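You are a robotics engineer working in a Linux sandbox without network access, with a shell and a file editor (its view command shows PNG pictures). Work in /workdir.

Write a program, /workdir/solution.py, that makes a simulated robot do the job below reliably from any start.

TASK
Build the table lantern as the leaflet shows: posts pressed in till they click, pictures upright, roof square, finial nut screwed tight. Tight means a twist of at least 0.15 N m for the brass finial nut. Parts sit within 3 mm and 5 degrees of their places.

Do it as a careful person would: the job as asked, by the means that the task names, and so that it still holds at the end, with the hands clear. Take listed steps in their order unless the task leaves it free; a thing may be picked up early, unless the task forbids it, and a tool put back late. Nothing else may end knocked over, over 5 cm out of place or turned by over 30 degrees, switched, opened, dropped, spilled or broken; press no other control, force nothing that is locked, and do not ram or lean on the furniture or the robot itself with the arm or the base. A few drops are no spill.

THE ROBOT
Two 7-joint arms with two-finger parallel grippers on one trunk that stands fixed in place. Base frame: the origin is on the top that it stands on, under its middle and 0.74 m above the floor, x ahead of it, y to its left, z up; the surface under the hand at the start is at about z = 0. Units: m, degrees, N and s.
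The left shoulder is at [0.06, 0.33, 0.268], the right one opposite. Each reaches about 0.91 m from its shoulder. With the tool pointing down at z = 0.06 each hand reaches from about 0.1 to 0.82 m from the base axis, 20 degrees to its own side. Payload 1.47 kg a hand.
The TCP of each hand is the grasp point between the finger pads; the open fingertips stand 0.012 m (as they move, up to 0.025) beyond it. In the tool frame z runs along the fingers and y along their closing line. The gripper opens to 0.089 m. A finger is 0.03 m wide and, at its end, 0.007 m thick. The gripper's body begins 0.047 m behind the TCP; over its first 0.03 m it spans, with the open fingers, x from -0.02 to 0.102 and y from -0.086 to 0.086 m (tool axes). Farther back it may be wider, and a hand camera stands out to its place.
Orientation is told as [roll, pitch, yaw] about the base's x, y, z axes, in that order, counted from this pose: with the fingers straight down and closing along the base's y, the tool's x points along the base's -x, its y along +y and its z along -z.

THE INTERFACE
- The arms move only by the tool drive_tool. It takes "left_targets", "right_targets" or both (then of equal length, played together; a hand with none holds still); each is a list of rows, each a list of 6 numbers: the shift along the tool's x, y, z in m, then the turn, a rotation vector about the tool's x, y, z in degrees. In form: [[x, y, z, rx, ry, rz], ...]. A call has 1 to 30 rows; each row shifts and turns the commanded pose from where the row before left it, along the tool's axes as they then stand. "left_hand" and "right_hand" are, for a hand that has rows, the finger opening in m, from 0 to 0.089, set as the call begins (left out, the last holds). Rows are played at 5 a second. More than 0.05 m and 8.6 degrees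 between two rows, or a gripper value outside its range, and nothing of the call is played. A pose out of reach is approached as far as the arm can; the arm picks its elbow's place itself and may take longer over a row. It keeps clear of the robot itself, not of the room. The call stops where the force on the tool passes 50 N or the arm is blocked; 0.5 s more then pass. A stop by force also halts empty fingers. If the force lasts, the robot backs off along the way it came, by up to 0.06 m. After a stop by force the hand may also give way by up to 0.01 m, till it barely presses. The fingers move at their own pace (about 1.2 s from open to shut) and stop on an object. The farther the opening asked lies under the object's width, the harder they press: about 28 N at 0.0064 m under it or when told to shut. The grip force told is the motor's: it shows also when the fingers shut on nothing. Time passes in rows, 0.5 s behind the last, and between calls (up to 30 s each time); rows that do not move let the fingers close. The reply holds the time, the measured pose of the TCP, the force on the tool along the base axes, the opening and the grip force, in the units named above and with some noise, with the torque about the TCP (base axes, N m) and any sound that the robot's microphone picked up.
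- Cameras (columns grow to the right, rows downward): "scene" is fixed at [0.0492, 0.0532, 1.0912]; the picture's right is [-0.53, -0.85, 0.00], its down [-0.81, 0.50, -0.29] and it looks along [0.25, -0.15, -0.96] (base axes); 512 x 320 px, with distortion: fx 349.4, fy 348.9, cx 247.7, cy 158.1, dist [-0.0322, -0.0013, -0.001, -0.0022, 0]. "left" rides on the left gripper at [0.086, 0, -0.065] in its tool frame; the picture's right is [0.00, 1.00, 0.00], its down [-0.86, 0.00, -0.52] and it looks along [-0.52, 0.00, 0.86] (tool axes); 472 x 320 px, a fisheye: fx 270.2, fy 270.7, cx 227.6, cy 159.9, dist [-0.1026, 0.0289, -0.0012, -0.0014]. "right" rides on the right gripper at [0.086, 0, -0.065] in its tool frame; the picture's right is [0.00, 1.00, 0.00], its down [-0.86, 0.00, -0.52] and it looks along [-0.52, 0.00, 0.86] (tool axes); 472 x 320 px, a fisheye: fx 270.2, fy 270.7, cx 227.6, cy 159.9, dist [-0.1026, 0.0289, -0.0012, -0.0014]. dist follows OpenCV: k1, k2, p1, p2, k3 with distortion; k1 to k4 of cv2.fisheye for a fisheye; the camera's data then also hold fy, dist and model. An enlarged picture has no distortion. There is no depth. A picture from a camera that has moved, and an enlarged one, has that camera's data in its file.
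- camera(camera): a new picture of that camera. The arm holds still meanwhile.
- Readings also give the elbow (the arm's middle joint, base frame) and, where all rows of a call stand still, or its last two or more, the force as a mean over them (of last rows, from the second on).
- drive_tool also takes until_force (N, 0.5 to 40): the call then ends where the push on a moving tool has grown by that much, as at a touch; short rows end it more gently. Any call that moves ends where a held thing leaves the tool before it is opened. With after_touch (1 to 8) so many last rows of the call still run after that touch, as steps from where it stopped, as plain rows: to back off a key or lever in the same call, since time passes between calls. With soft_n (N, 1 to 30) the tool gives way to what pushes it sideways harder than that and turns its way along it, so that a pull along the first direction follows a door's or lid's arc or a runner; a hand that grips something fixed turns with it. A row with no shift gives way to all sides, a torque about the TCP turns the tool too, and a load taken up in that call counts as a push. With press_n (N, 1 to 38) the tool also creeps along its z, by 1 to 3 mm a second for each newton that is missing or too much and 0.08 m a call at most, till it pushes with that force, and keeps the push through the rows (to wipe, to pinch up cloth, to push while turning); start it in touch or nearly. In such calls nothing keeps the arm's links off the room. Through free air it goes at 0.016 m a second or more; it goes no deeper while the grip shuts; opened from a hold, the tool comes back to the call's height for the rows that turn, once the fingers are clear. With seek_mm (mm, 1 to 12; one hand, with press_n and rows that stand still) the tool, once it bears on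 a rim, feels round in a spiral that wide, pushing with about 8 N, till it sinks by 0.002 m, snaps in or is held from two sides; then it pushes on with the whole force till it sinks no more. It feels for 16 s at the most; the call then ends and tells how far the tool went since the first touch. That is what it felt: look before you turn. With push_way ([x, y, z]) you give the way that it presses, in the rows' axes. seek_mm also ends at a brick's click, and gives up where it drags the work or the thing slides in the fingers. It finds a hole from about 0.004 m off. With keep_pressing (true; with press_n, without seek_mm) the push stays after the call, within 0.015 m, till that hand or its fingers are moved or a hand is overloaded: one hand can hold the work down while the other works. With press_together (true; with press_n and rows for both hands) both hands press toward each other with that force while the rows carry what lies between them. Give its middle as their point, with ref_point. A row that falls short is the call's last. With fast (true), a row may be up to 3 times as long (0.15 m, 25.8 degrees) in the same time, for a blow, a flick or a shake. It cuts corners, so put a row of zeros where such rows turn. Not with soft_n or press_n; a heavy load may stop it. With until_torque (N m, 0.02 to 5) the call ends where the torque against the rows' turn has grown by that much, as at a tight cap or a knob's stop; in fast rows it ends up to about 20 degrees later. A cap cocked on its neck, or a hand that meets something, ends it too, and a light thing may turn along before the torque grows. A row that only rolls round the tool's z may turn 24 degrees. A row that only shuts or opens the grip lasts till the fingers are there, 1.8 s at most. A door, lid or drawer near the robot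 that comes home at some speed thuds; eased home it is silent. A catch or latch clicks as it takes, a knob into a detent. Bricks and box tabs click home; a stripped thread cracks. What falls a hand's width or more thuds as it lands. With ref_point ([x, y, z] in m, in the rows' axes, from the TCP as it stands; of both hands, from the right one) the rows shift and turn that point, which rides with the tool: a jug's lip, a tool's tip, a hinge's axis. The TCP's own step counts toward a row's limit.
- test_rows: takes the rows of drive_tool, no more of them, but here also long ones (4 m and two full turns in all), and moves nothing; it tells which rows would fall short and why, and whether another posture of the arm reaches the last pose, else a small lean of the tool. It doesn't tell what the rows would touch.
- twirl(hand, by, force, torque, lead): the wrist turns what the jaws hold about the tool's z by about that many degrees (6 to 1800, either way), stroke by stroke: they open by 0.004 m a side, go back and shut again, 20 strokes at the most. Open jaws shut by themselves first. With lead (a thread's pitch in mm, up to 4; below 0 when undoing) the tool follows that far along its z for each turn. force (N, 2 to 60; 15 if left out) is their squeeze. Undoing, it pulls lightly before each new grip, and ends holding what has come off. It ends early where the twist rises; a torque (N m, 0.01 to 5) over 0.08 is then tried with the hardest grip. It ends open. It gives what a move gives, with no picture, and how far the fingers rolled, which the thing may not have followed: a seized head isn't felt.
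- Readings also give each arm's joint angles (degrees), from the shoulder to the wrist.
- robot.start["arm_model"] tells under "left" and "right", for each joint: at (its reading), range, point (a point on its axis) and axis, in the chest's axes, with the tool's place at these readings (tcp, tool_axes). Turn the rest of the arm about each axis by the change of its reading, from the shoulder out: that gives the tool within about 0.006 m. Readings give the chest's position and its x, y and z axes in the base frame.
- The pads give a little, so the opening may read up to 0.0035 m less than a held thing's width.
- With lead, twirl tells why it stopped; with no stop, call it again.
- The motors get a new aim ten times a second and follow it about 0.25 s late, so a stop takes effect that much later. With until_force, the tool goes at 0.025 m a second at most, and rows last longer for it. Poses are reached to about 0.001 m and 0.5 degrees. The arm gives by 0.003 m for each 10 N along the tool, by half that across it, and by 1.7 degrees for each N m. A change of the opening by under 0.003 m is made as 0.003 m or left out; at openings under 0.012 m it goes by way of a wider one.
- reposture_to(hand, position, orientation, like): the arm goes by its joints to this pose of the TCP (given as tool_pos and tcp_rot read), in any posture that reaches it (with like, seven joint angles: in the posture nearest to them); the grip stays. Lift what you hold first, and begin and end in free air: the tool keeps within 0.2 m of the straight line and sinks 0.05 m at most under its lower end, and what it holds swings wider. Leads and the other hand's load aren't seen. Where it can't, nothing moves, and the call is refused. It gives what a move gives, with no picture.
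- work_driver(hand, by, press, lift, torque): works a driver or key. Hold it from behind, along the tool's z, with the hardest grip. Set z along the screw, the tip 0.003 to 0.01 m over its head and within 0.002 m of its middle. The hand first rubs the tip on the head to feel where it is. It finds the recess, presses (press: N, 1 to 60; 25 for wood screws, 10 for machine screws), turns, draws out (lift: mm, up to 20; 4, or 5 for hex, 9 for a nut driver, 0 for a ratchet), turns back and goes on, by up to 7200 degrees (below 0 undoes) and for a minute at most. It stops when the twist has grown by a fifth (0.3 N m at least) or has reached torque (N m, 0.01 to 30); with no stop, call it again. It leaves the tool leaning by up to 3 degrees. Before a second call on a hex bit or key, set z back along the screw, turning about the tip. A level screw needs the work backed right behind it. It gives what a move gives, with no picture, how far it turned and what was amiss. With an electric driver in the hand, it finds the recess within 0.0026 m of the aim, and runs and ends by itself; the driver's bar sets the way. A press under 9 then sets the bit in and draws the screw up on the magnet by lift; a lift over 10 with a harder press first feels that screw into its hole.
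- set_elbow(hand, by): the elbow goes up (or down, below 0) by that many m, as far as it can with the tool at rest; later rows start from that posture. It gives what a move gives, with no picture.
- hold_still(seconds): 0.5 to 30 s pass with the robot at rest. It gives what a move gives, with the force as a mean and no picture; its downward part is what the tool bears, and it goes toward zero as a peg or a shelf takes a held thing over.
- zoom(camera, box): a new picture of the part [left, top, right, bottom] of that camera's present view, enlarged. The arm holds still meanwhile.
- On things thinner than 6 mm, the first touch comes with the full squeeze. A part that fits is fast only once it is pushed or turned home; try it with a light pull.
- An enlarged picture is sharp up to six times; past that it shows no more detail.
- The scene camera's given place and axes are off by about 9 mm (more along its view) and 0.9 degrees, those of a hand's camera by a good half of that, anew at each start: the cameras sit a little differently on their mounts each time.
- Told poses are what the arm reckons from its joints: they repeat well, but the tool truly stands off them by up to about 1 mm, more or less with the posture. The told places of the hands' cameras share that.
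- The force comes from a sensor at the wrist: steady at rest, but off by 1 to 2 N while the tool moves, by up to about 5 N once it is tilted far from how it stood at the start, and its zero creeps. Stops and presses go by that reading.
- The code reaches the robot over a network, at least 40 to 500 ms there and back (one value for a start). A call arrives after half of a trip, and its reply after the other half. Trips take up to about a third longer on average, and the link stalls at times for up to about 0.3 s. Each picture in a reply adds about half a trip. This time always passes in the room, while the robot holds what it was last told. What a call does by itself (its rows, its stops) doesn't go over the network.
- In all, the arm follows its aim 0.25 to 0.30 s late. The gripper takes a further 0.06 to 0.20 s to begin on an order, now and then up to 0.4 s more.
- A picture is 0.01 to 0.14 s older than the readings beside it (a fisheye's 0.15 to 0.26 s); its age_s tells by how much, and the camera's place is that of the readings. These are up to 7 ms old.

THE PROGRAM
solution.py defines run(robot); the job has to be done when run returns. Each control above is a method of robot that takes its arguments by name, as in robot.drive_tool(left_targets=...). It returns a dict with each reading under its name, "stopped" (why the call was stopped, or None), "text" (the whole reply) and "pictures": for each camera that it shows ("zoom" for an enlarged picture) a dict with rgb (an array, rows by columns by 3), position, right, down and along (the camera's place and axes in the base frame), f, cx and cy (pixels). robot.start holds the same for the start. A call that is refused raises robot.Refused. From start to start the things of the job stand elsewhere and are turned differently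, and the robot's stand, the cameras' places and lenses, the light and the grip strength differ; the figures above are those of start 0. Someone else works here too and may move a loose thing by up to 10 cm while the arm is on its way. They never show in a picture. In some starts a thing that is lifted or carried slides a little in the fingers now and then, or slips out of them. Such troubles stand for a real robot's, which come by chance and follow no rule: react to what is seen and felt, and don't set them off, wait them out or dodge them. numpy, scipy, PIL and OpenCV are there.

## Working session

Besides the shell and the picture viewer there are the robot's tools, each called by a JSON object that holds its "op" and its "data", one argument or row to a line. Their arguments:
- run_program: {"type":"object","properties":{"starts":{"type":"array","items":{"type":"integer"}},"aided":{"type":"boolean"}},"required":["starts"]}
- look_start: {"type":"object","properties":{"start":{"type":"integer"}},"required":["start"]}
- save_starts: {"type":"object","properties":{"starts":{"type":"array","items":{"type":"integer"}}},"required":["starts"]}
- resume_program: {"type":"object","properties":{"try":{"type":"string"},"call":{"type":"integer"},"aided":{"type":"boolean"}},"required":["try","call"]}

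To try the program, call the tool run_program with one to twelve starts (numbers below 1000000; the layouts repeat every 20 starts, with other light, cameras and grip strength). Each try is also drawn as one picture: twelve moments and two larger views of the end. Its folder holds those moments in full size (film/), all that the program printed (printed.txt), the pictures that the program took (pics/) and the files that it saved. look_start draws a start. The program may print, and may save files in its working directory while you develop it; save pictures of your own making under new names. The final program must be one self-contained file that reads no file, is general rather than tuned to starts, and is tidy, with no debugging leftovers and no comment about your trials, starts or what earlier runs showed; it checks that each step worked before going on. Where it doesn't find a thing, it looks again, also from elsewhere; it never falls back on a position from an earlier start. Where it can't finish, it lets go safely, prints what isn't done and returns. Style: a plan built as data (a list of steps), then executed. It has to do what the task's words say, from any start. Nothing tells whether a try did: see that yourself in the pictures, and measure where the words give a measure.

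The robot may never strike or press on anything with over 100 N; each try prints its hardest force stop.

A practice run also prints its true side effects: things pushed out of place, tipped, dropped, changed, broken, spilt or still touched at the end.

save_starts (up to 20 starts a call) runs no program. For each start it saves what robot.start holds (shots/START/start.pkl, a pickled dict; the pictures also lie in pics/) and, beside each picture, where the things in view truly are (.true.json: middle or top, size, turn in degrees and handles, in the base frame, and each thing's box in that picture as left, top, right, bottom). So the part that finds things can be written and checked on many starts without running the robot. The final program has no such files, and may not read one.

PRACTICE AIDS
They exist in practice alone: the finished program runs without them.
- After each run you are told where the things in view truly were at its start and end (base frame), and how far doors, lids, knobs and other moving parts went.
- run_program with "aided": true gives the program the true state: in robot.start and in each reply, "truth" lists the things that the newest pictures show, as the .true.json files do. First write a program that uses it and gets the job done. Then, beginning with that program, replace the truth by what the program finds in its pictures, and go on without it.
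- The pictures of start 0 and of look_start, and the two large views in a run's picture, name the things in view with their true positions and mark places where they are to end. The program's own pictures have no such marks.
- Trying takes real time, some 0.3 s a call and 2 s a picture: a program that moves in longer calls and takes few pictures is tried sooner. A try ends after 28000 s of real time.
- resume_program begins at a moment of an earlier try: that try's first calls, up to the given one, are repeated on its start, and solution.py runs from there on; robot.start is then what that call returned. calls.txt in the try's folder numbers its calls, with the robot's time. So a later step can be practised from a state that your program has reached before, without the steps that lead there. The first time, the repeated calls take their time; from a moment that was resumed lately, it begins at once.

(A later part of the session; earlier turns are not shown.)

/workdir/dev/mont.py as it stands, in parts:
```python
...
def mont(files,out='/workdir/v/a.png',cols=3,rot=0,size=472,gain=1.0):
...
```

{"op": "run_program", "data": {
  "starts": [0],
  "aided": true
}}

```text
start 0: the program ran to its end; ended at 297 s after 112 calls; force stops 0; side effects: none; picture: runs/008_start0/film.png
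truly, at the start (base frame, m): lantern base middle [0.31, -0.115, 0.015], turned -53.0 degrees; painted panel middle [0.257, -0.303, 0.076], turned -92.0 degrees; painted panel middle [0.301, -0.304, 0.076], turned -92.0 degrees; painted panel middle [0.349, -0.306, 0.076], turned -92.0 degrees; painted panel middle [0.397, -0.307, 0.076], turned -92.0 degrees; brass candle socket middle [0.498, -0.036, 0.017], turned 4.0 degrees; battery candle middle [0.488, 0.114, 0.04], turned -23.0 degrees; lantern top frame middle [0.193, -0.49, 0.036], turned -171.0 degrees; lantern roof middle [0.457, -0.538, 0.022], turned -109.0 degrees; lantern post middle [0.37, 0.244, 0.092], turned -79.0 degrees; lantern post middle [0.379, 0.195, 0.092], turned -79.0 degrees; lantern post middle [0.389, 0.146, 0.092], turned -79.0 degrees; lantern post middle [0.399, 0.097, 0.092], turned -79.0 degrees; brass finial nut middle [0.212, 0.21, 0.015], turned -138.0 degrees; panel holder middle [0.327, -0.305, 0.015], turned -92.0 degrees; leaflet middle [0.654, -0.1, 0.133], turned -90.0 degrees
truly, at the end (base frame, m): lantern base middle [0.31, -0.115, 0.015], turned -53.0 degrees; painted panel middle [0.257, -0.303, 0.076], turned -92.0 degrees; painted panel middle [0.301, -0.304, 0.076], turned -92.0 degrees; painted panel middle [0.349, -0.306, 0.076], turned -92.0 degrees; painted panel middle [0.397, -0.307, 0.076], turned -92.0 degrees; brass candle socket middle [0.31, -0.116, 0.031], turned 54.0 degrees; battery candle middle [0.309, -0.116, 0.059], turned -153.0 degrees; lantern top frame middle [0.193, -0.49, 0.036], turned -171.0 degrees; lantern roof middle [0.457, -0.538, 0.022], turned -109.0 degrees; lantern post middle [0.383, -0.122, 0.101], turned -143.0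 degrees; lantern post middle [0.32, -0.045, 0.101], turned -143.0 degrees; lantern post middle [0.241, -0.106, 0.101], turned -143.0 degrees; lantern post middle [0.337, -0.157, 0.095], turned -140.0 degrees; brass finial nut middle [0.212, 0.21, 0.015], turned -138.0 degrees; panel holder middle [0.327, -0.305, 0.015], turned -92.0 degrees; post holder middle [0.384, 0.171, 0.011], turned -79.0 degrees
] F=[0.0, 0.1, 0.1] T=[-0.02, 0.0, 0.01] o=40.2 g=0.1  
  #99 254s drive l 4 {'until_force': 6} p=[399.7, 98.0, 141.9] r=[-0.1, -0.1, 101.4] F=[0.0, -0.2, 0.0] T=[0.02, 0.01, 0.02] o=40.2 g=0.1  
  #100 256s drive l 2 {'left_hand': 0.0} p=[399.6, 98.3, 141.8] r=[-0.1, -0.1, 101.4] F=[-0.1, -0.2, 0.0] T=[0.02, 0.04, 0.01] o=17.9 g=27.6  
   load [ 2.e-01 -4.e-01 -2.e-01  1.e+03] open 0.0179
  #101 258s drive l 5  p=[399.3, 98.2, 172.2] r=[-0.1, -0.1, 101.4] F=[0.2, 0.2, -0.1] T=[-0.04, 0.04, 0.01] o=17.9 g=23.8  
  #102 263s drive l 22  p=[302.5, -183.7, 210.4] r=[-0.2, 0.1, 37.7] F=[-0.1, 0.0, -0.2] T=[-0.01, -0.02, 0.0] o=17.9 g=28.0  
    fit28 POST pic103 [296.8 -188.9 75.1 | [-0.12 -1.73] yaw -142.30] d=[ 3.5  0.9 -1.6] [-0.3 -1.6  0. ] score 0.53 n 83
    fit29 BASE pic104 [311.7 -114.6 0.0 | [0. 0.] yaw -52.29] d=[ 0.1 -0.2  0. ] [ 0.   0.  -0.2] score 0.74 n 82
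  #105 266s drive l 4  p=[302.4, -186.1, 176.8] r=[-0.3, 0.0, 37.7] F=[-0.7, 2.5, 12.4] T=[0.23, 0.08, 0.01] o=17.9 g=28.0  
  above [1.3 1.6 27.0 | [ 0.3 -0. ] yaw -0.01]
  #106 267s drive l 11 {'until_force': 5} p=[302.5, -185.7, 176.8] r=[-0.2, 0.1, 37.7] F=[0.0, 0.3, -0.4] T=[-0.04, 0.0, 0.0] o=17.9 g=28.2 stopped in row 3 (left hand): the force on the tool changed by as much as was asked; the commanded pose now lies on the row's line, as far along as the tool got stopped in row 3 (left hand): the force on the tool changed by as much as was asked; the commanded pose now lies on the row's line, as far along as the tool got
  touch [1.2 1.1 27.0 | [ 0.2 -0.1] yaw -0.01]
  #107 284s drive l 10 {'press_n': 30, 'seek_mm': 3} p=[304.2, -182.8, 173.8] r=[-0.8, 0.2, 36.3] F=[-0.1, -0.2, 7.5] T=[-0.14, 0.04, 0.01] o=17.9 g=28.1  the left tool went since the first touch: [0.0018, 0.0026, -0.002]
  pressed [-1.7 1.2 24.0 | [ 0.8 -0.2] yaw -1.41]
  #108 285s hold_ l 0 {'seconds': 0.5} p=[304.2, -182.8, 173.8] r=[-0.8, 0.2, 36.3] F=[-0.1, -0.3, 7.3] T=[-0.13, 0.02, 0.01] o=17.9 g=27.1  
  #109 287s drive l 2 {'left_hand': 0.035} p=[304.2, -182.5, 173.8] r=[-0.7, 0.2, 36.3] F=[-0.4, 0.1, 0.2] T=[-0.01, -0.05, 0.01] o=35.1 g=0.0  
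  #110 290s drive l 8  p=[303.0, -181.8, 268.1] r=[-0.1, -0.1, 37.3] F=[-0.1, -0.3, 0.2] T=[0.03, -0.01, 0.01] o=35.1 g=0.1  
    fit30 POST pic111 [304.5 -184.9 16.1 | [0. 0.] yaw -139.88] d=[-1.4  1.2  0.1] [0.  0.  2.4] score 0.30 n 113
  #112 297s drive l 30  p=[277.7, 419.9, 358.8] r=[0.0, 0.1, 51.8] F=[0.0, 0.0, 0.1] T=[0.0, -0.01, 0.01] o=35.1 g=0.0  
cpu 11
..........
```

```bash
cd /workdir; cat $(ls -d runs/* | tail -1)/printed.txt | head -100 | cut -c1-420
```

```text
  #1 3s drive l 13  p=[279.9, 419.5, 360.3] r=[0.1, 0.1, 51.6] F=[0.2, 0.4, 0.3] T=[-0.06, 0.04, 0.0] o=88.9 g=0.0  
  #2 6s drive r 10 {'right_hand': 0.089} p=[251.9, -106.1, 338.1] r=[0.2, -0.1, -9.4] F=[0.0, 0.1, 0.2] T=[-0.01, -0.01, 0.01] o=88.9 g=0.0  
    fit1 BASE pic3 [311.6 -118.4 -8.8 | [0. 0.] yaw -52.32] d=[ 3.7 -0.8 -8.8] [0.  0.  0.7] score 0.96 n 160
  #4 10s drive r 12 {'right_hand': 0.089} p=[302.8, -94.7, 244.6] r=[0.1, -0.1, -69.1] F=[-0.1, -0.1, 0.1] T=[0.01, 0.0, 0.0] o=88.9 g=0.1  
    fit2 BASE pic5 [307.2 -118.0 -9.0 | [0. 0.] yaw -52.29] d=[ 0.7 -4.1 -9. ] [0.  0.  0.7] score 0.89 n 160
  #6 14s drive r 13 {'right_hand': 0.089} p=[276.5, -155.9, 229.5] r=[-0.1, 20.0, -129.1] F=[-0.1, 0.3, 0.1] T=[-0.04, 0.0, 0.0] o=88.9 g=0.0  
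    fit3 BASE pic7 [307.9 -112.8 -10.7 | [0. 0.] yaw -52.42] d=[ -3.   -0.4 -10.7] [0.  0.  0.6] score 0.97 n 160
  #8 18s drive r 13 {'right_hand': 0.089} p=[328.2, -117.8, 235.8] r=[-0.1, 0.0, 170.7] F=[0.0, 0.1, 0.1] T=[-0.02, -0.01, -0.01] o=88.9 g=0.1  
    fit4 BASE pic9 [307.6 -111.3 -8.9 | [0. 0.] yaw -52.32] d=[-4.4  0.3 -8.9] [0.  0.  0.7] score 0.99 n 160
CAL right [ 2.43  4.8  -9.22] [0.36 0.   0.47] [309.3 -114.9 0.0 | [0. 0.] yaw -52.77] 0.5839631014125506
  #10 24s drive r 21  p=[280.0, -500.0, 360.8] r=[0.1, -0.2, -91.7] F=[0.4, 0.1, 0.1] T=[-0.01, 0.06, 0.0] o=88.9 g=0.1  
  #11 30s drive l 24 {'left_hand': 0.089} p=[250.7, -105.6, 337.6] r=[0.0, 0.0, -10.7] F=[0.0, 0.7, 0.0] T=[-0.1, 0.01, 0.0] o=88.9 g=0.1  
    fit5 BASE pic12 [317.2 -112.5 -0.2 | [0. 0.] yaw -52.38] d=[ 2.3  7.3 -0.2] [0.  0.  0.6] score 0.96 n 160
  #13 34s drive l 13 {'left_hand': 0.089} p=[296.0, -133.9, 244.1] r=[0.2, 0.0, 49.5] F=[-0.2, 0.5, 0.4] T=[-0.08, -0.03, 0.01] o=88.9 g=0.1  
    fit6 BASE pic14 [311.8 -109.7 -0.2 | [0. 0.] yaw -52.34] d=[-3.2  4.6 -0.2] [0.  0.  0.7] score 0.99 n 160
  #15 38s drive l 13 {'left_hand': 0.089} p=[294.2, -65.8, 228.9] r=[0.1, 19.9, 109.3] F=[-0.3, 0.4, 0.1] T=[-0.05, -0.03, 0.02] o=88.9 g=0.0  
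    fit7 BASE pic16 [307.4 -111.6 -1.5 | [0. 0.] yaw -52.38] d=[-4.3 -0.  -1.5] [0.  0.  0.6] score 0.92 n 160
  #17 42s drive l 13 {'left_hand': 0.089} p=[330.2, -116.7, 235.3] r=[-0.1, 0.0, 169.5] F=[-0.4, 0.4, -0.1] T=[-0.06, -0.07, 0.0] o=88.9 g=0.0  
    fit8 BASE pic18 [306.9 -117.2 -0.1 | [0. 0.] yaw -52.24] d=[-0.1 -3.8 -0.1] [0.  0.  0.8] score 0.97 n 160
CAL left [-2.3  -0.84 -2.36] [ 0.49 -0.12 -0.15] [311.5 -114.8 0.0 | [0. 0.] yaw -52.25] 0.546004316969313
  #19 49s drive l 30 {'left_hand': 0.07} p=[498.1, -35.7, 274.5] r=[0.1, 0.0, -10.1] F=[0.0, 0.4, 0.4] T=[-0.06, -0.01, -0.01] o=69.8 g=0.1  
  #20 52s drive l 8 {'left_hand': 0.07} p=[498.4, -35.6, 104.5] r=[0.1, 0.1, -10.0] F=[0.0, 0.2, 0.3] T=[-0.03, -0.01, 0.0] o=69.8 g=0.1  
    fit9 SOCKET pic21 [500.3 -36.3 0.0 | [0. 0.] yaw 4.00] d=[ 2.3 -0.5  0. ] [ 0.  0. -0.] score 0.68 n 115
  #22 54s drive l 3  p=[501.2, -36.1, 64.6] r=[0.1, 0.0, -10.0] F=[0.0, 0.4, -0.1] T=[-0.06, 0.01, 0.0] o=69.8 g=0.0  
  #23 55s drive l 2 {'until_force': 6} p=[501.0, -36.0, 43.8] r=[0.1, 0.1, -10.0] F=[-0.1, 0.5, 0.1] T=[-0.07, -0.02, 0.02] o=69.8 g=0.1  
  #24 57s drive l 2 {'left_hand': 0.0} p=[501.0, -36.1, 44.1] r=[0.1, 0.0, -10.0] F=[-0.1, 0.4, 0.2] T=[-0.06, -0.01, 0.01] o=44.5 g=26.9  
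   load [ 6.0e-01 -3.0e-01  1.1e+00  1.0e+03] open 0.0445
  #25 63s drive l 27  p=[311.8, -114.3, 114.3] r=[-0.1, -0.2, 39.3] F=[-0.3, -0.1, -0.7] T=[0.01, -0.04, 0.0] o=44.5 g=27.0  
    fit10 SOCKET pic26 [311.1 -115.8 71.5 | [-0.15 -0.17] yaw 53.30] d=[-1.1 -0.3  1.3] [0. 0. 0.] score 0.83 n 96
    fit11 BASE pic27 [312.0 -114.6 0.0 | [0. 0.] yaw -52.20] d=[0.2 0.6 0. ] [0.  0.  0.1] score 0.98 n 94
  #28 65s drive l 2  p=[312.7, -114.9, 78.9] r=[-0.1, -0.2, 39.4] F=[-0.2, 0.3, -0.4] T=[-0.04, -0.02, 0.01] o=44.5 g=26.5  
  #29 68s drive l 8 {'until_force': 5} p=[312.8, -114.5, 58.0] r=[-0.1, -0.2, 39.3] F=[-0.2, 0.6, 0.8] T=[0.0, 0.0, 0.0] o=44.5 g=27.0 stopped in row 7 (left hand): the force on the tool changed by as much as was asked; the commanded pose now lies on the row's line, as far along as the tool got stopped in row 7 (left hand): the force on the tool changed by as much as was asked; the commanded pose now lies on the row'
  #30 69s hold_ l 0 {'seconds': 0.5} p=[312.8, -114.6, 58.0] r=[-0.1, -0.2, 39.3] F=[0.1, 0.3, 0.3] T=[-0.03, 0.0, 0.01] o=44.5 g=27.0  
SEATED [0.6 0.1 13.9 | [-0.15 -0.17] yaw 105.50]
  #31 70s drive l 2 {'left_hand': 0.07} p=[312.8, -114.6, 57.9] r=[-0.1, -0.2, 39.8] F=[0.1, 0.4, -0.1] T=[-0.05, 0.02, 0.0] o=69.8 g=0.1  
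  #32 72s drive l 5  p=[313.4, -113.9, 138.0] r=[-0.1, -0.2, 39.8] F=[-0.1, 0.1, -0.3] T=[-0.03, 0.0, 0.01] o=69.8 g=0.0  
  #33 79s drive l 30 {'left_hand': 0.06} p=[488.6, 114.9, 180.1] r=[0.0, -0.1, 170.0] F=[0.1, 0.2, 0.3] T=[-0.04, 0.02, -0.01] o=60.1 g=0.0  
  #34 80s drive l 3 {'left_hand': 0.06} p=[487.7, 115.2, 149.4] r=[0.0, -0.1, 170.0] F=[-0.5, 0.5, 0.3] T=[-0.08, -0.07, 0.0] o=60.1 g=0.0  
    fit12 CANDLE pic35 [486.8 116.3 0.0 | [0. 0.] yaw -23.00] d=[-2.   1.6  0. ] [ 0.  0. -0.] score 0.42 n 76
  #36 82s drive l 2  p=[486.6, 116.4, 109.6] r=[0.0, -0.1, 170.0] F=[0.1, 0.1, 0.1] T=[-0.02, 0.02, 0.01] o=60.1 g=0.2  
  #37 84s drive l 3 {'until_force': 6} p=[486.8, 117.0, 60.2] r=[0.0, -0.1, 170.0] F=[-0.2, 0.5, -0.3] T=[-0.09, -0.03, 0.0] o=60.1 g=0.1  
  #38 86s drive l 2 {'left_hand': 0.0} p=[486.8, 117.0, 60.3] r=[0.0, -0.1, 170.0] F=[0.0, 0.4, 0.1] T=[-0.07, 0.01, 0.0] o=36.3 g=27.9  
   load [1.e-01 7.e-01 3.e-01 1.e+03] open 0.0363
  #39 93s drive l 30  p=[312.3, -113.9, 279.1] r=[-0.1, -0.1, 39.6] F=[0.2, 0.3, -0.1] T=[-0.04, 0.03, 0.01] o=36.3 g=28.3  
  #40 95s drive l 7  p=[311.5, -114.4, 147.6] r=[0.0, -0.1, 39.6] F=[0.1, 0.2, -0.3] T=[-0.04, 0.03, 0.01] o=36.3 g=27.9  
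    fit13 CANDLE pic41 [309.2 -116.8 91.4 | [-0.02  0.1 ] yaw -153.40] d=[3.1 1.1 4.1] [-0. -0.  0.] score 0.63 n 57
    fit14 BASE pic42 [311.8 -114.6 0.0 | [0. 0.] yaw -52.28] d=[-0.1 -0.2  0. ] [ 0.   0.  -0.1] score 0.83 n 119
  #43 97s drive l 2  p=[310.8, -114.5, 111.8] r=[0.0, -0.1, 39.6] F=[0.1, 0.0, -0.6] T=[0.01, 0.02, 0.01] o=36.3 g=27.5  
  #44 100s drive l 11 {'until_force': 5} p=[311.9, -114.0, 79.0] r=[0.0, -0.1, 39.6] F=[0.3, 0.2, 1.0] T=[-0.07, -0.01, 0.0] o=36.3 g=27.6 stopped in row 10 (left hand): the force on the tool changed by as much as was asked; the commanded pose now lies on the row's line, as far along as the tool got stopped in row 10 (left hand): the force on the tool changed by as much as was asked; the commanded pose now lies on th
  #45 101s hold_ l 0 {'seconds': 0.5} p=[311.9, -114.0, 79.0] r=[0.0, -0.1, 39.6] F=[0.2, 0.4, 0.6] T=[-0.06, 0.01, 0.01] o=36.3 g=28.2  
SEATED [-0.4 0.4 18.7 | [-0.02  0.1 ] yaw -101.12]
  #46 103s drive l 2 {'left_hand': 0.06} p=[311.9, -114.1, 78.9] r=[0.0, -0.1, 39.6] F=[-0.1, 0.4, 0.2] T=[-0.06, -0.02, 0.0] o=60.1 g=0.0  
  #47 104s drive l 4  p=[311.1, -113.3, 159.1] r=[-0.1, -0.1, 39.6] F=[0.0, 0.3, -0.1] T=[-0.05, 0.0, -0.01] o=60.1 g=0.0  
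  #48 110s drive l 23 {'left_hand': 0.04} p=[371.5, 243.9, 244.8] r=[0.2, 0.2, 100.7] F=[0.1, 0.0, 0.3] T=[0.0, 0.01, 0.01] o=40.2 g=0.0  
    fit15 POST pic49 [370.4 245.5 8.0 | [0. 0.] yaw -78.83] d=[-1.4  0.6  0. ] [0.  0.  0.2] score 0.81 n 95
  #50 111s drive l 2  p=[370.4, 246.1, 204.1] r=[0.2, 0.2, 101.2] F=[0.0, 0.2, 0.0] T=[-0.04, 0.01, 0.01] o=40.2 g=0.0  
  #51 114s drive l 4 {'until_force': 6} p=[370.6, 245.7, 141.8] r=[0.2, 0.2, 101.2] F=[0.2, 0.3, 0.3] T=[-0.05, 0.03, 0.02] o=40.2 g=0.2  
  #52 116s drive l 2 {'left_hand': 0.0} p=[370.6, 245.7, 141.9] r=[0.1, 0.2, 101.2] F=[0.2, 0.2, -0.1] T=[-0.03, 0.0, 0.0] o=17.9 g=27.8  
   load [ 2.e-01  3.e-01 -1.e-01  1.e+03] open 0.0179
  #53 118s drive l 5  p=[370.2, 245.5, 172.0] r=[0.2, 0.2, 101.2] F=[0.1, 0.4, -0.2] T=[-0.07, 0.01, 0.0] o=17.9 g=27.9  
  #54 124s drive l 25  p=[381.5, -123.3, 209.5] r=[0.0, 0.1, 37.7] F=[0.1, 0.3, -0.3] T=[-0.06, 0.01, -0.01] o=17.9 g=27.8  
    fit16 POST pic55 [381.6 -123.3 75.1 | [-0.21 -0.86] yaw -142.30] d=[-2.2  0.6 -0.5] [-0.2 -0.8  0. ] score 0.86 n 80
    fit17 BASE pic56 [311.6 -114.5 0.0 | [0. 0.] yaw -52.32] d=[-0.2 -0.2  0. ] [ 0.  0. -0.] score 0.88 n 142
  #57 126s drive l 4  p=[381.1, -123.3, 167.8] r=[0.0, 0.1, 37.7] F=[0.0, 0.2, -0.2] T=[-0.04, 0.0, 0.0] o=17.9 g=27.5  
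  above [0.7 -0.6 17.9 | [ 0.  -0.1] yaw 0.02]
  #58 128s drive l 7 {'until_force': 5} p=[381.7, -124.1, 151.8] r=[0.0, 0.1, 37.7] F=[-0.4, 0.4, 0.8] T=[-0.05, -0.07, 0.0] o=17.9 g=27.7 stopped in row 7 (left hand): the force on the tool changed by as much as was asked; the commanded pose now lies on the row's line, as far along as the tool got stopped in row 7 (left hand): the force on the tool changed by as much as was asked; the commanded pose now lies on the 
  touch [0.7 0.4 1.9 | [ 0.  -0.1] yaw 0.02]
  #59 146s drive l 10 {'press_n': 30, 'seek_mm': 3} p=[382.1, -126.1, 149.0] r=[0.5, -0.1, 37.0] F=[-0.3, 3.1, 7.5] T=[0.36, 0.01, 0.03] o=17.9 g=27.9  the left tool went since the first touch: [0.0004, -0.0021, -0.0026]
  pressed [1.2 1.1 -0.9 | [-0.5  0.1] yaw -0.68]
  #60 147s hold_ l 0 {'seconds': 0.5} p=[382.0, -126.2, 149.0] r=[0.5, -0.1, 37.0] F=[-0.4, 3.2, 7.4] T=[0.32, 0.01, 0.03] o=17.9 g=27.9  
  #61 149s drive l 2 {'left_hand': 0.035} p=[381.8, -126.1, 149.2] r=[0.5, -0.1, 37.0] F=[0.1, 0.1, 0.0] T=[-0.02, 0.02, 0.02] o=35.1 g=0.0  
  #62 151s drive l 7  p=[380.2, -126.5, 244.8] r=[-0.1, 0.2, 37.5] F=[0.3, 0.5, -0.1] T=[-0.09, 0.05, 0.0] o=35.1 g=0.1  
    fit18 POST pic63 [381.9 -124.1 18.4 | [0. 0.] yaw -142.70] d=[0.2 0.5 2.4] [ 0.   0.  -0.4] score 0.79 n 114
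  #64 156s drive l 18 {'left_hand': 0.04} p=[378.7, 195.4, 246.0] r=[0.1, -0.2, 101.1] F=[0.2, 0.1, -0.1] T=[-0.02, 0.03, 0.0] o=40.2 g=0.0  
    fit19 POST pic65 [380.0 196.4 8.0 | [0. 0.] yaw -78.94] d=[-1.2  1.2  0. ] [0.  0.  0.1] score 0.76 n 95
  #66 158s drive l 3  p=[379.9, 197.5, 205.2] r=[0.1, -0.2, 101.1] F=[0.1, 0.2, 0.2] T=[-0.03, 0.02, 0.01] o=40.2 g=0.1  
  #67 161s drive l 4 {'until_force': 6} p=[379.4, 196.6, 142.3] r=[0.1, -0.2, 101.1] F=[-0.1, 0.3, -0.1] T=[-0.05, -0.02, 0.01] o=40.2 g=0.1  
  #68 163s drive l 2 {'left_hand': 0.0} p=[379.6, 196.4, 142.4] r=[0.1, -0.2, 101.1] F=[-0.1, 0.4, -0.2] T=[-0.07, -0.02, 0.01] o=17.9 g=28.1  
   load [ 1.e-01 -4.e-01  4.e-01  1.e+03] open 0.0179
  #69 165s drive l 5  p=[379.9, 196.0, 172.3] r=[0.0, -0.1, 101.1] F=[0.2, 0.4, -0.2] T=[-0.06, 0.03, -0.01] o=17.9 g=28.3  
  #70 170s drive l 22  p=[321.2, -44.5, 210.5] r=[-0.1, -0.1, 37.8] F=[0.0, -0.1, -0.5] T=[0.02, 0.0, 0.0] o=17.9 g=27.9  
    fit20 POST pic71 [321.5 -45.4 75.8 | [ 0.18 -1.05] yaw -142.20] d=[-2.2  0.5 -0.4] [ 0.1 -1.1  0. ] score 0.88 n 75
    fit21 BASE pic72 [312.3 -115.2 0.0 | [0. 0.] yaw -52.11] d=[0.9 0.2 0. ] [0.  0.  0.2] score 0.84 n 122
  #73 173s drive l 4  p=[321.4, -45.2, 168.3] r=[-0.1, -0.1, 37.8] F=[0.1, -0.1, 0.1] T=[0.01, 0.02, 0.0] o=17.9 g=27.9  
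  above [-0.3 0.6 17.9 | [0.1 0.1] yaw -0.09]
  #74 174s drive l 7 {'until_force': 5} p=[322.0, -45.8, 164.1] r=[-0.1, -0.1, 37.8] F=[0.3, 0.2, -0.1] T=[-0.03, 0.04, 0.0] o=17.9 g=27.9 stopped in row 4 (left hand): the force on the tool changed by as much as was asked; the commanded pose now lies on the row's line, as far along as the tool got stopped in row 4 (left hand): the force on the tool changed by as much as was asked; the commanded pose now lies on the 
  touch [-0.4 1.4 13.7 | [0.1 0.1] yaw -0.09]
  #75 192s drive l 10 {'press_n': 30, 'seek_mm': 3} p=[323.6, -46.0, 149.2] r=[0.7, -0.3, 36.7] F=[-2.8, 3.7, 9.4] T=[0.37, 0.31, 0.04] o=17.9 g=27.8  the left tool went since the first touch: [0.0022, -0.0003, -0.0022]
  pressed [-2.0 0.7 -1.2 | [-0.7  0.3] yaw -1.18]
  #76 194s hold_ l 0 {'seconds': 0.5} p=[323.7, -46.0, 149.2] r=[0.7, -0.3, 36.7] F=[-2.7, 3.6, 9.3] T=[0.39, 0.32, 0.03] o=17.9 g=27.9  
  #77 196s drive l 2 {'left_hand': 0.035} p=[323.4, -45.6, 149.4] r=[0.8, -0.3, 36.7] F=[0.2, 0.3, 0.0] T=[-0.06, 0.03, 0.01] o=35.1 g=0.0  
  #78 198s drive l 7  p=[322.3, -44.8, 245.7] r=[-0.1, 0.0, 37.7] F=[0.2, 0.1, 0.1] T=[-0.02, 0.03, 0.01] o=35.1 g=0.1  
    fit22 POST pic79 [321.5 -44.3 17.3 | [0. 0.] yaw -142.44] d=[-0.8 -0.2  1.3] [ 0.   0.  -0.3] score 0.83 n 113
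  #80 203s drive l 17 {'left_hand': 0.04} p=[386.1, 147.2, 241.0] r=[-0.1, 0.6, 102.0] F=[0.1, 0.0, 0.3] T=[0.01, 0.02, 0.03] o=40.2 g=0.0  
    fit23 POST pic81 [390.2 147.3 8.0 | [0. 0.] yaw -78.87] d=[-1.   1.4  0. ] [0.  0.  0.1] score 0.77 n 96
  #82 205s drive l 2  p=[390.0, 147.2, 204.5] r=[0.0, -0.2, 101.2] F=[-0.4, -0.3, -0.2] T=[0.03, -0.06, 0.01] o=40.2 g=0.0  
  #83 208s drive l 4 {'until_force': 6} p=[389.9, 147.6, 142.0] r=[-0.1, -0.2, 101.2] F=[-0.1, -0.3, 0.3] T=[0.05, -0.02, 0.01] o=40.2 g=0.0  
  #84 210s drive l 2 {'left_hand': 0.0} p=[389.9, 147.6, 142.1] r=[-0.1, -0.2, 101.2] F=[-0.3, -0.2, 0.2] T=[0.04, -0.03, 0.01] o=17.9 g=28.0  
   load [ 4.e-01 -3.e-01  1.e-01  1.e+03] open 0.0179
  #85 212s drive l 5  p=[389.7, 147.5, 172.2] r=[-0.1, -0.1, 101.2] F=[-0.5, 0.2, -0.2] T=[-0.05, -0.08, 0.0] o=17.9 g=28.0  
```

```bash
cd /workdir; sed -i 's/n.endswith(.\.png.)/"." in n/' dev/mont.py; python3 - <<'EOF'
import sys; sys.path.insert(0,'dev')
from mont import mont
mont([f'runs/008_start0/fits/{i}.jpg' for i in (12,13,16,28,29,30)],rot=180)
EOF
sed -n 101,116p runs/008_start0/printed.txt | cut -c1-330
```

```text
  #86 217s drive l 22  p=[241.1, -104.8, 210.1] r=[-0.3, 0.3, 37.6] F=[-0.1, 0.0, -0.4] T=[-0.01, 0.0, 0.01] o=17.9 g=27.7  
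    fit24 POST pic87 [240.6 -106.6 76.1 | [ 0.22 -1.16] yaw -142.40] d=[-1.6  0.6  0.1] [-0.1 -0.9  0. ] score 0.79 n 82
    fit25 BASE pic88 [311.8 -114.4 0.0 | [0. 0.] yaw -52.14] d=[-1.  0.  0.] [ 0.  0. -0.] score 0.96 n 97
  #89 220s drive l 4  p=[240.7, -104.8, 168.8] r=[-0.2, -0.1, 37.6] F=[0.1, 0.0, -0.3] T=[-0.01, 0.02, 0.01] o=17.9 g=27.6  
  above [0.4 -0.7 18.7 | [0.2 0.1] yaw -0.26]
  #90 222s drive l 7 {'until_force': 5} p=[241.1, -105.0, 151.6] r=[-0.2, -0.1, 37.6] F=[-0.3, -0.1, 0.6] T=[-0.04, -0.06, 0.01] o=17.9 g=27.3 stopped in row 7 (left hand): the force on the tool changed by as much as was asked; the commanded pose now lies on the row's line, as far along as the tool got stopped in row 7 (left han
  touch [0.2 -0.3 1.5 | [0.2 0.1] yaw -0.26]
  #91 239s drive l 10 {'press_n': 30, 'seek_mm': 3} p=[244.0, -104.9, 149.0] r=[0.1, 0.1, 36.7] F=[-1.4, 1.5, 9.3] T=[0.19, 0.16, 0.0] o=17.9 g=27.9  the left tool went since the first touch: [0.0024, 0.0007, -0.0024]
  pressed [-1.7 0.7 -1.1 | [-0.1 -0.1] yaw -1.16]
  #92 240s hold_ l 0 {'seconds': 0.5} p=[244.0, -105.0, 149.0] r=[0.0, 0.1, 36.7] F=[-1.4, 1.5, 9.1] T=[0.19, 0.17, 0.01] o=17.9 g=28.3  
  #93 242s drive l 2 {'left_hand': 0.035} p=[243.8, -104.9, 149.2] r=[0.0, 0.1, 36.8] F=[-0.1, -0.1, 0.4] T=[0.01, -0.01, 0.01] o=35.1 g=0.1  
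  #94 244s drive l 7  p=[244.1, -103.7, 243.4] r=[0.0, 0.1, 37.7] F=[-0.1, 0.1, 0.1] T=[-0.04, -0.01, 0.01] o=35.1 g=0.1  
    fit26 POST pic95 [241.6 -106.3 19.3 | [0. 0.] yaw -143.45] d=[0.4 0.6 3.3] [ 0.   0.  -1.3] score 0.80 n 113
  #96 249s drive l 17 {'left_hand': 0.04} p=[398.6, 96.5, 245.3] r=[-0.1, 0.0, 100.9] F=[0.1, -0.1, 0.0] T=[0.0, 0.02, 0.01] o=40.2 g=0.1  
    fit27 POST pic97 [400.0 98.2 8.0 | [0. 0.] yaw -78.78] d=[-1.   1.2  0. ] [0.  0.  0.2] score 0.81 n 113
  #98 251s drive l 3  p=[399.7, 98.1, 205.4] r=[0.0, -0.1, 101.4] F=[0.0, 0.1, 0.1] T=[-0.02, 0.0, 0.01] o=40.2 g=0.1  
```

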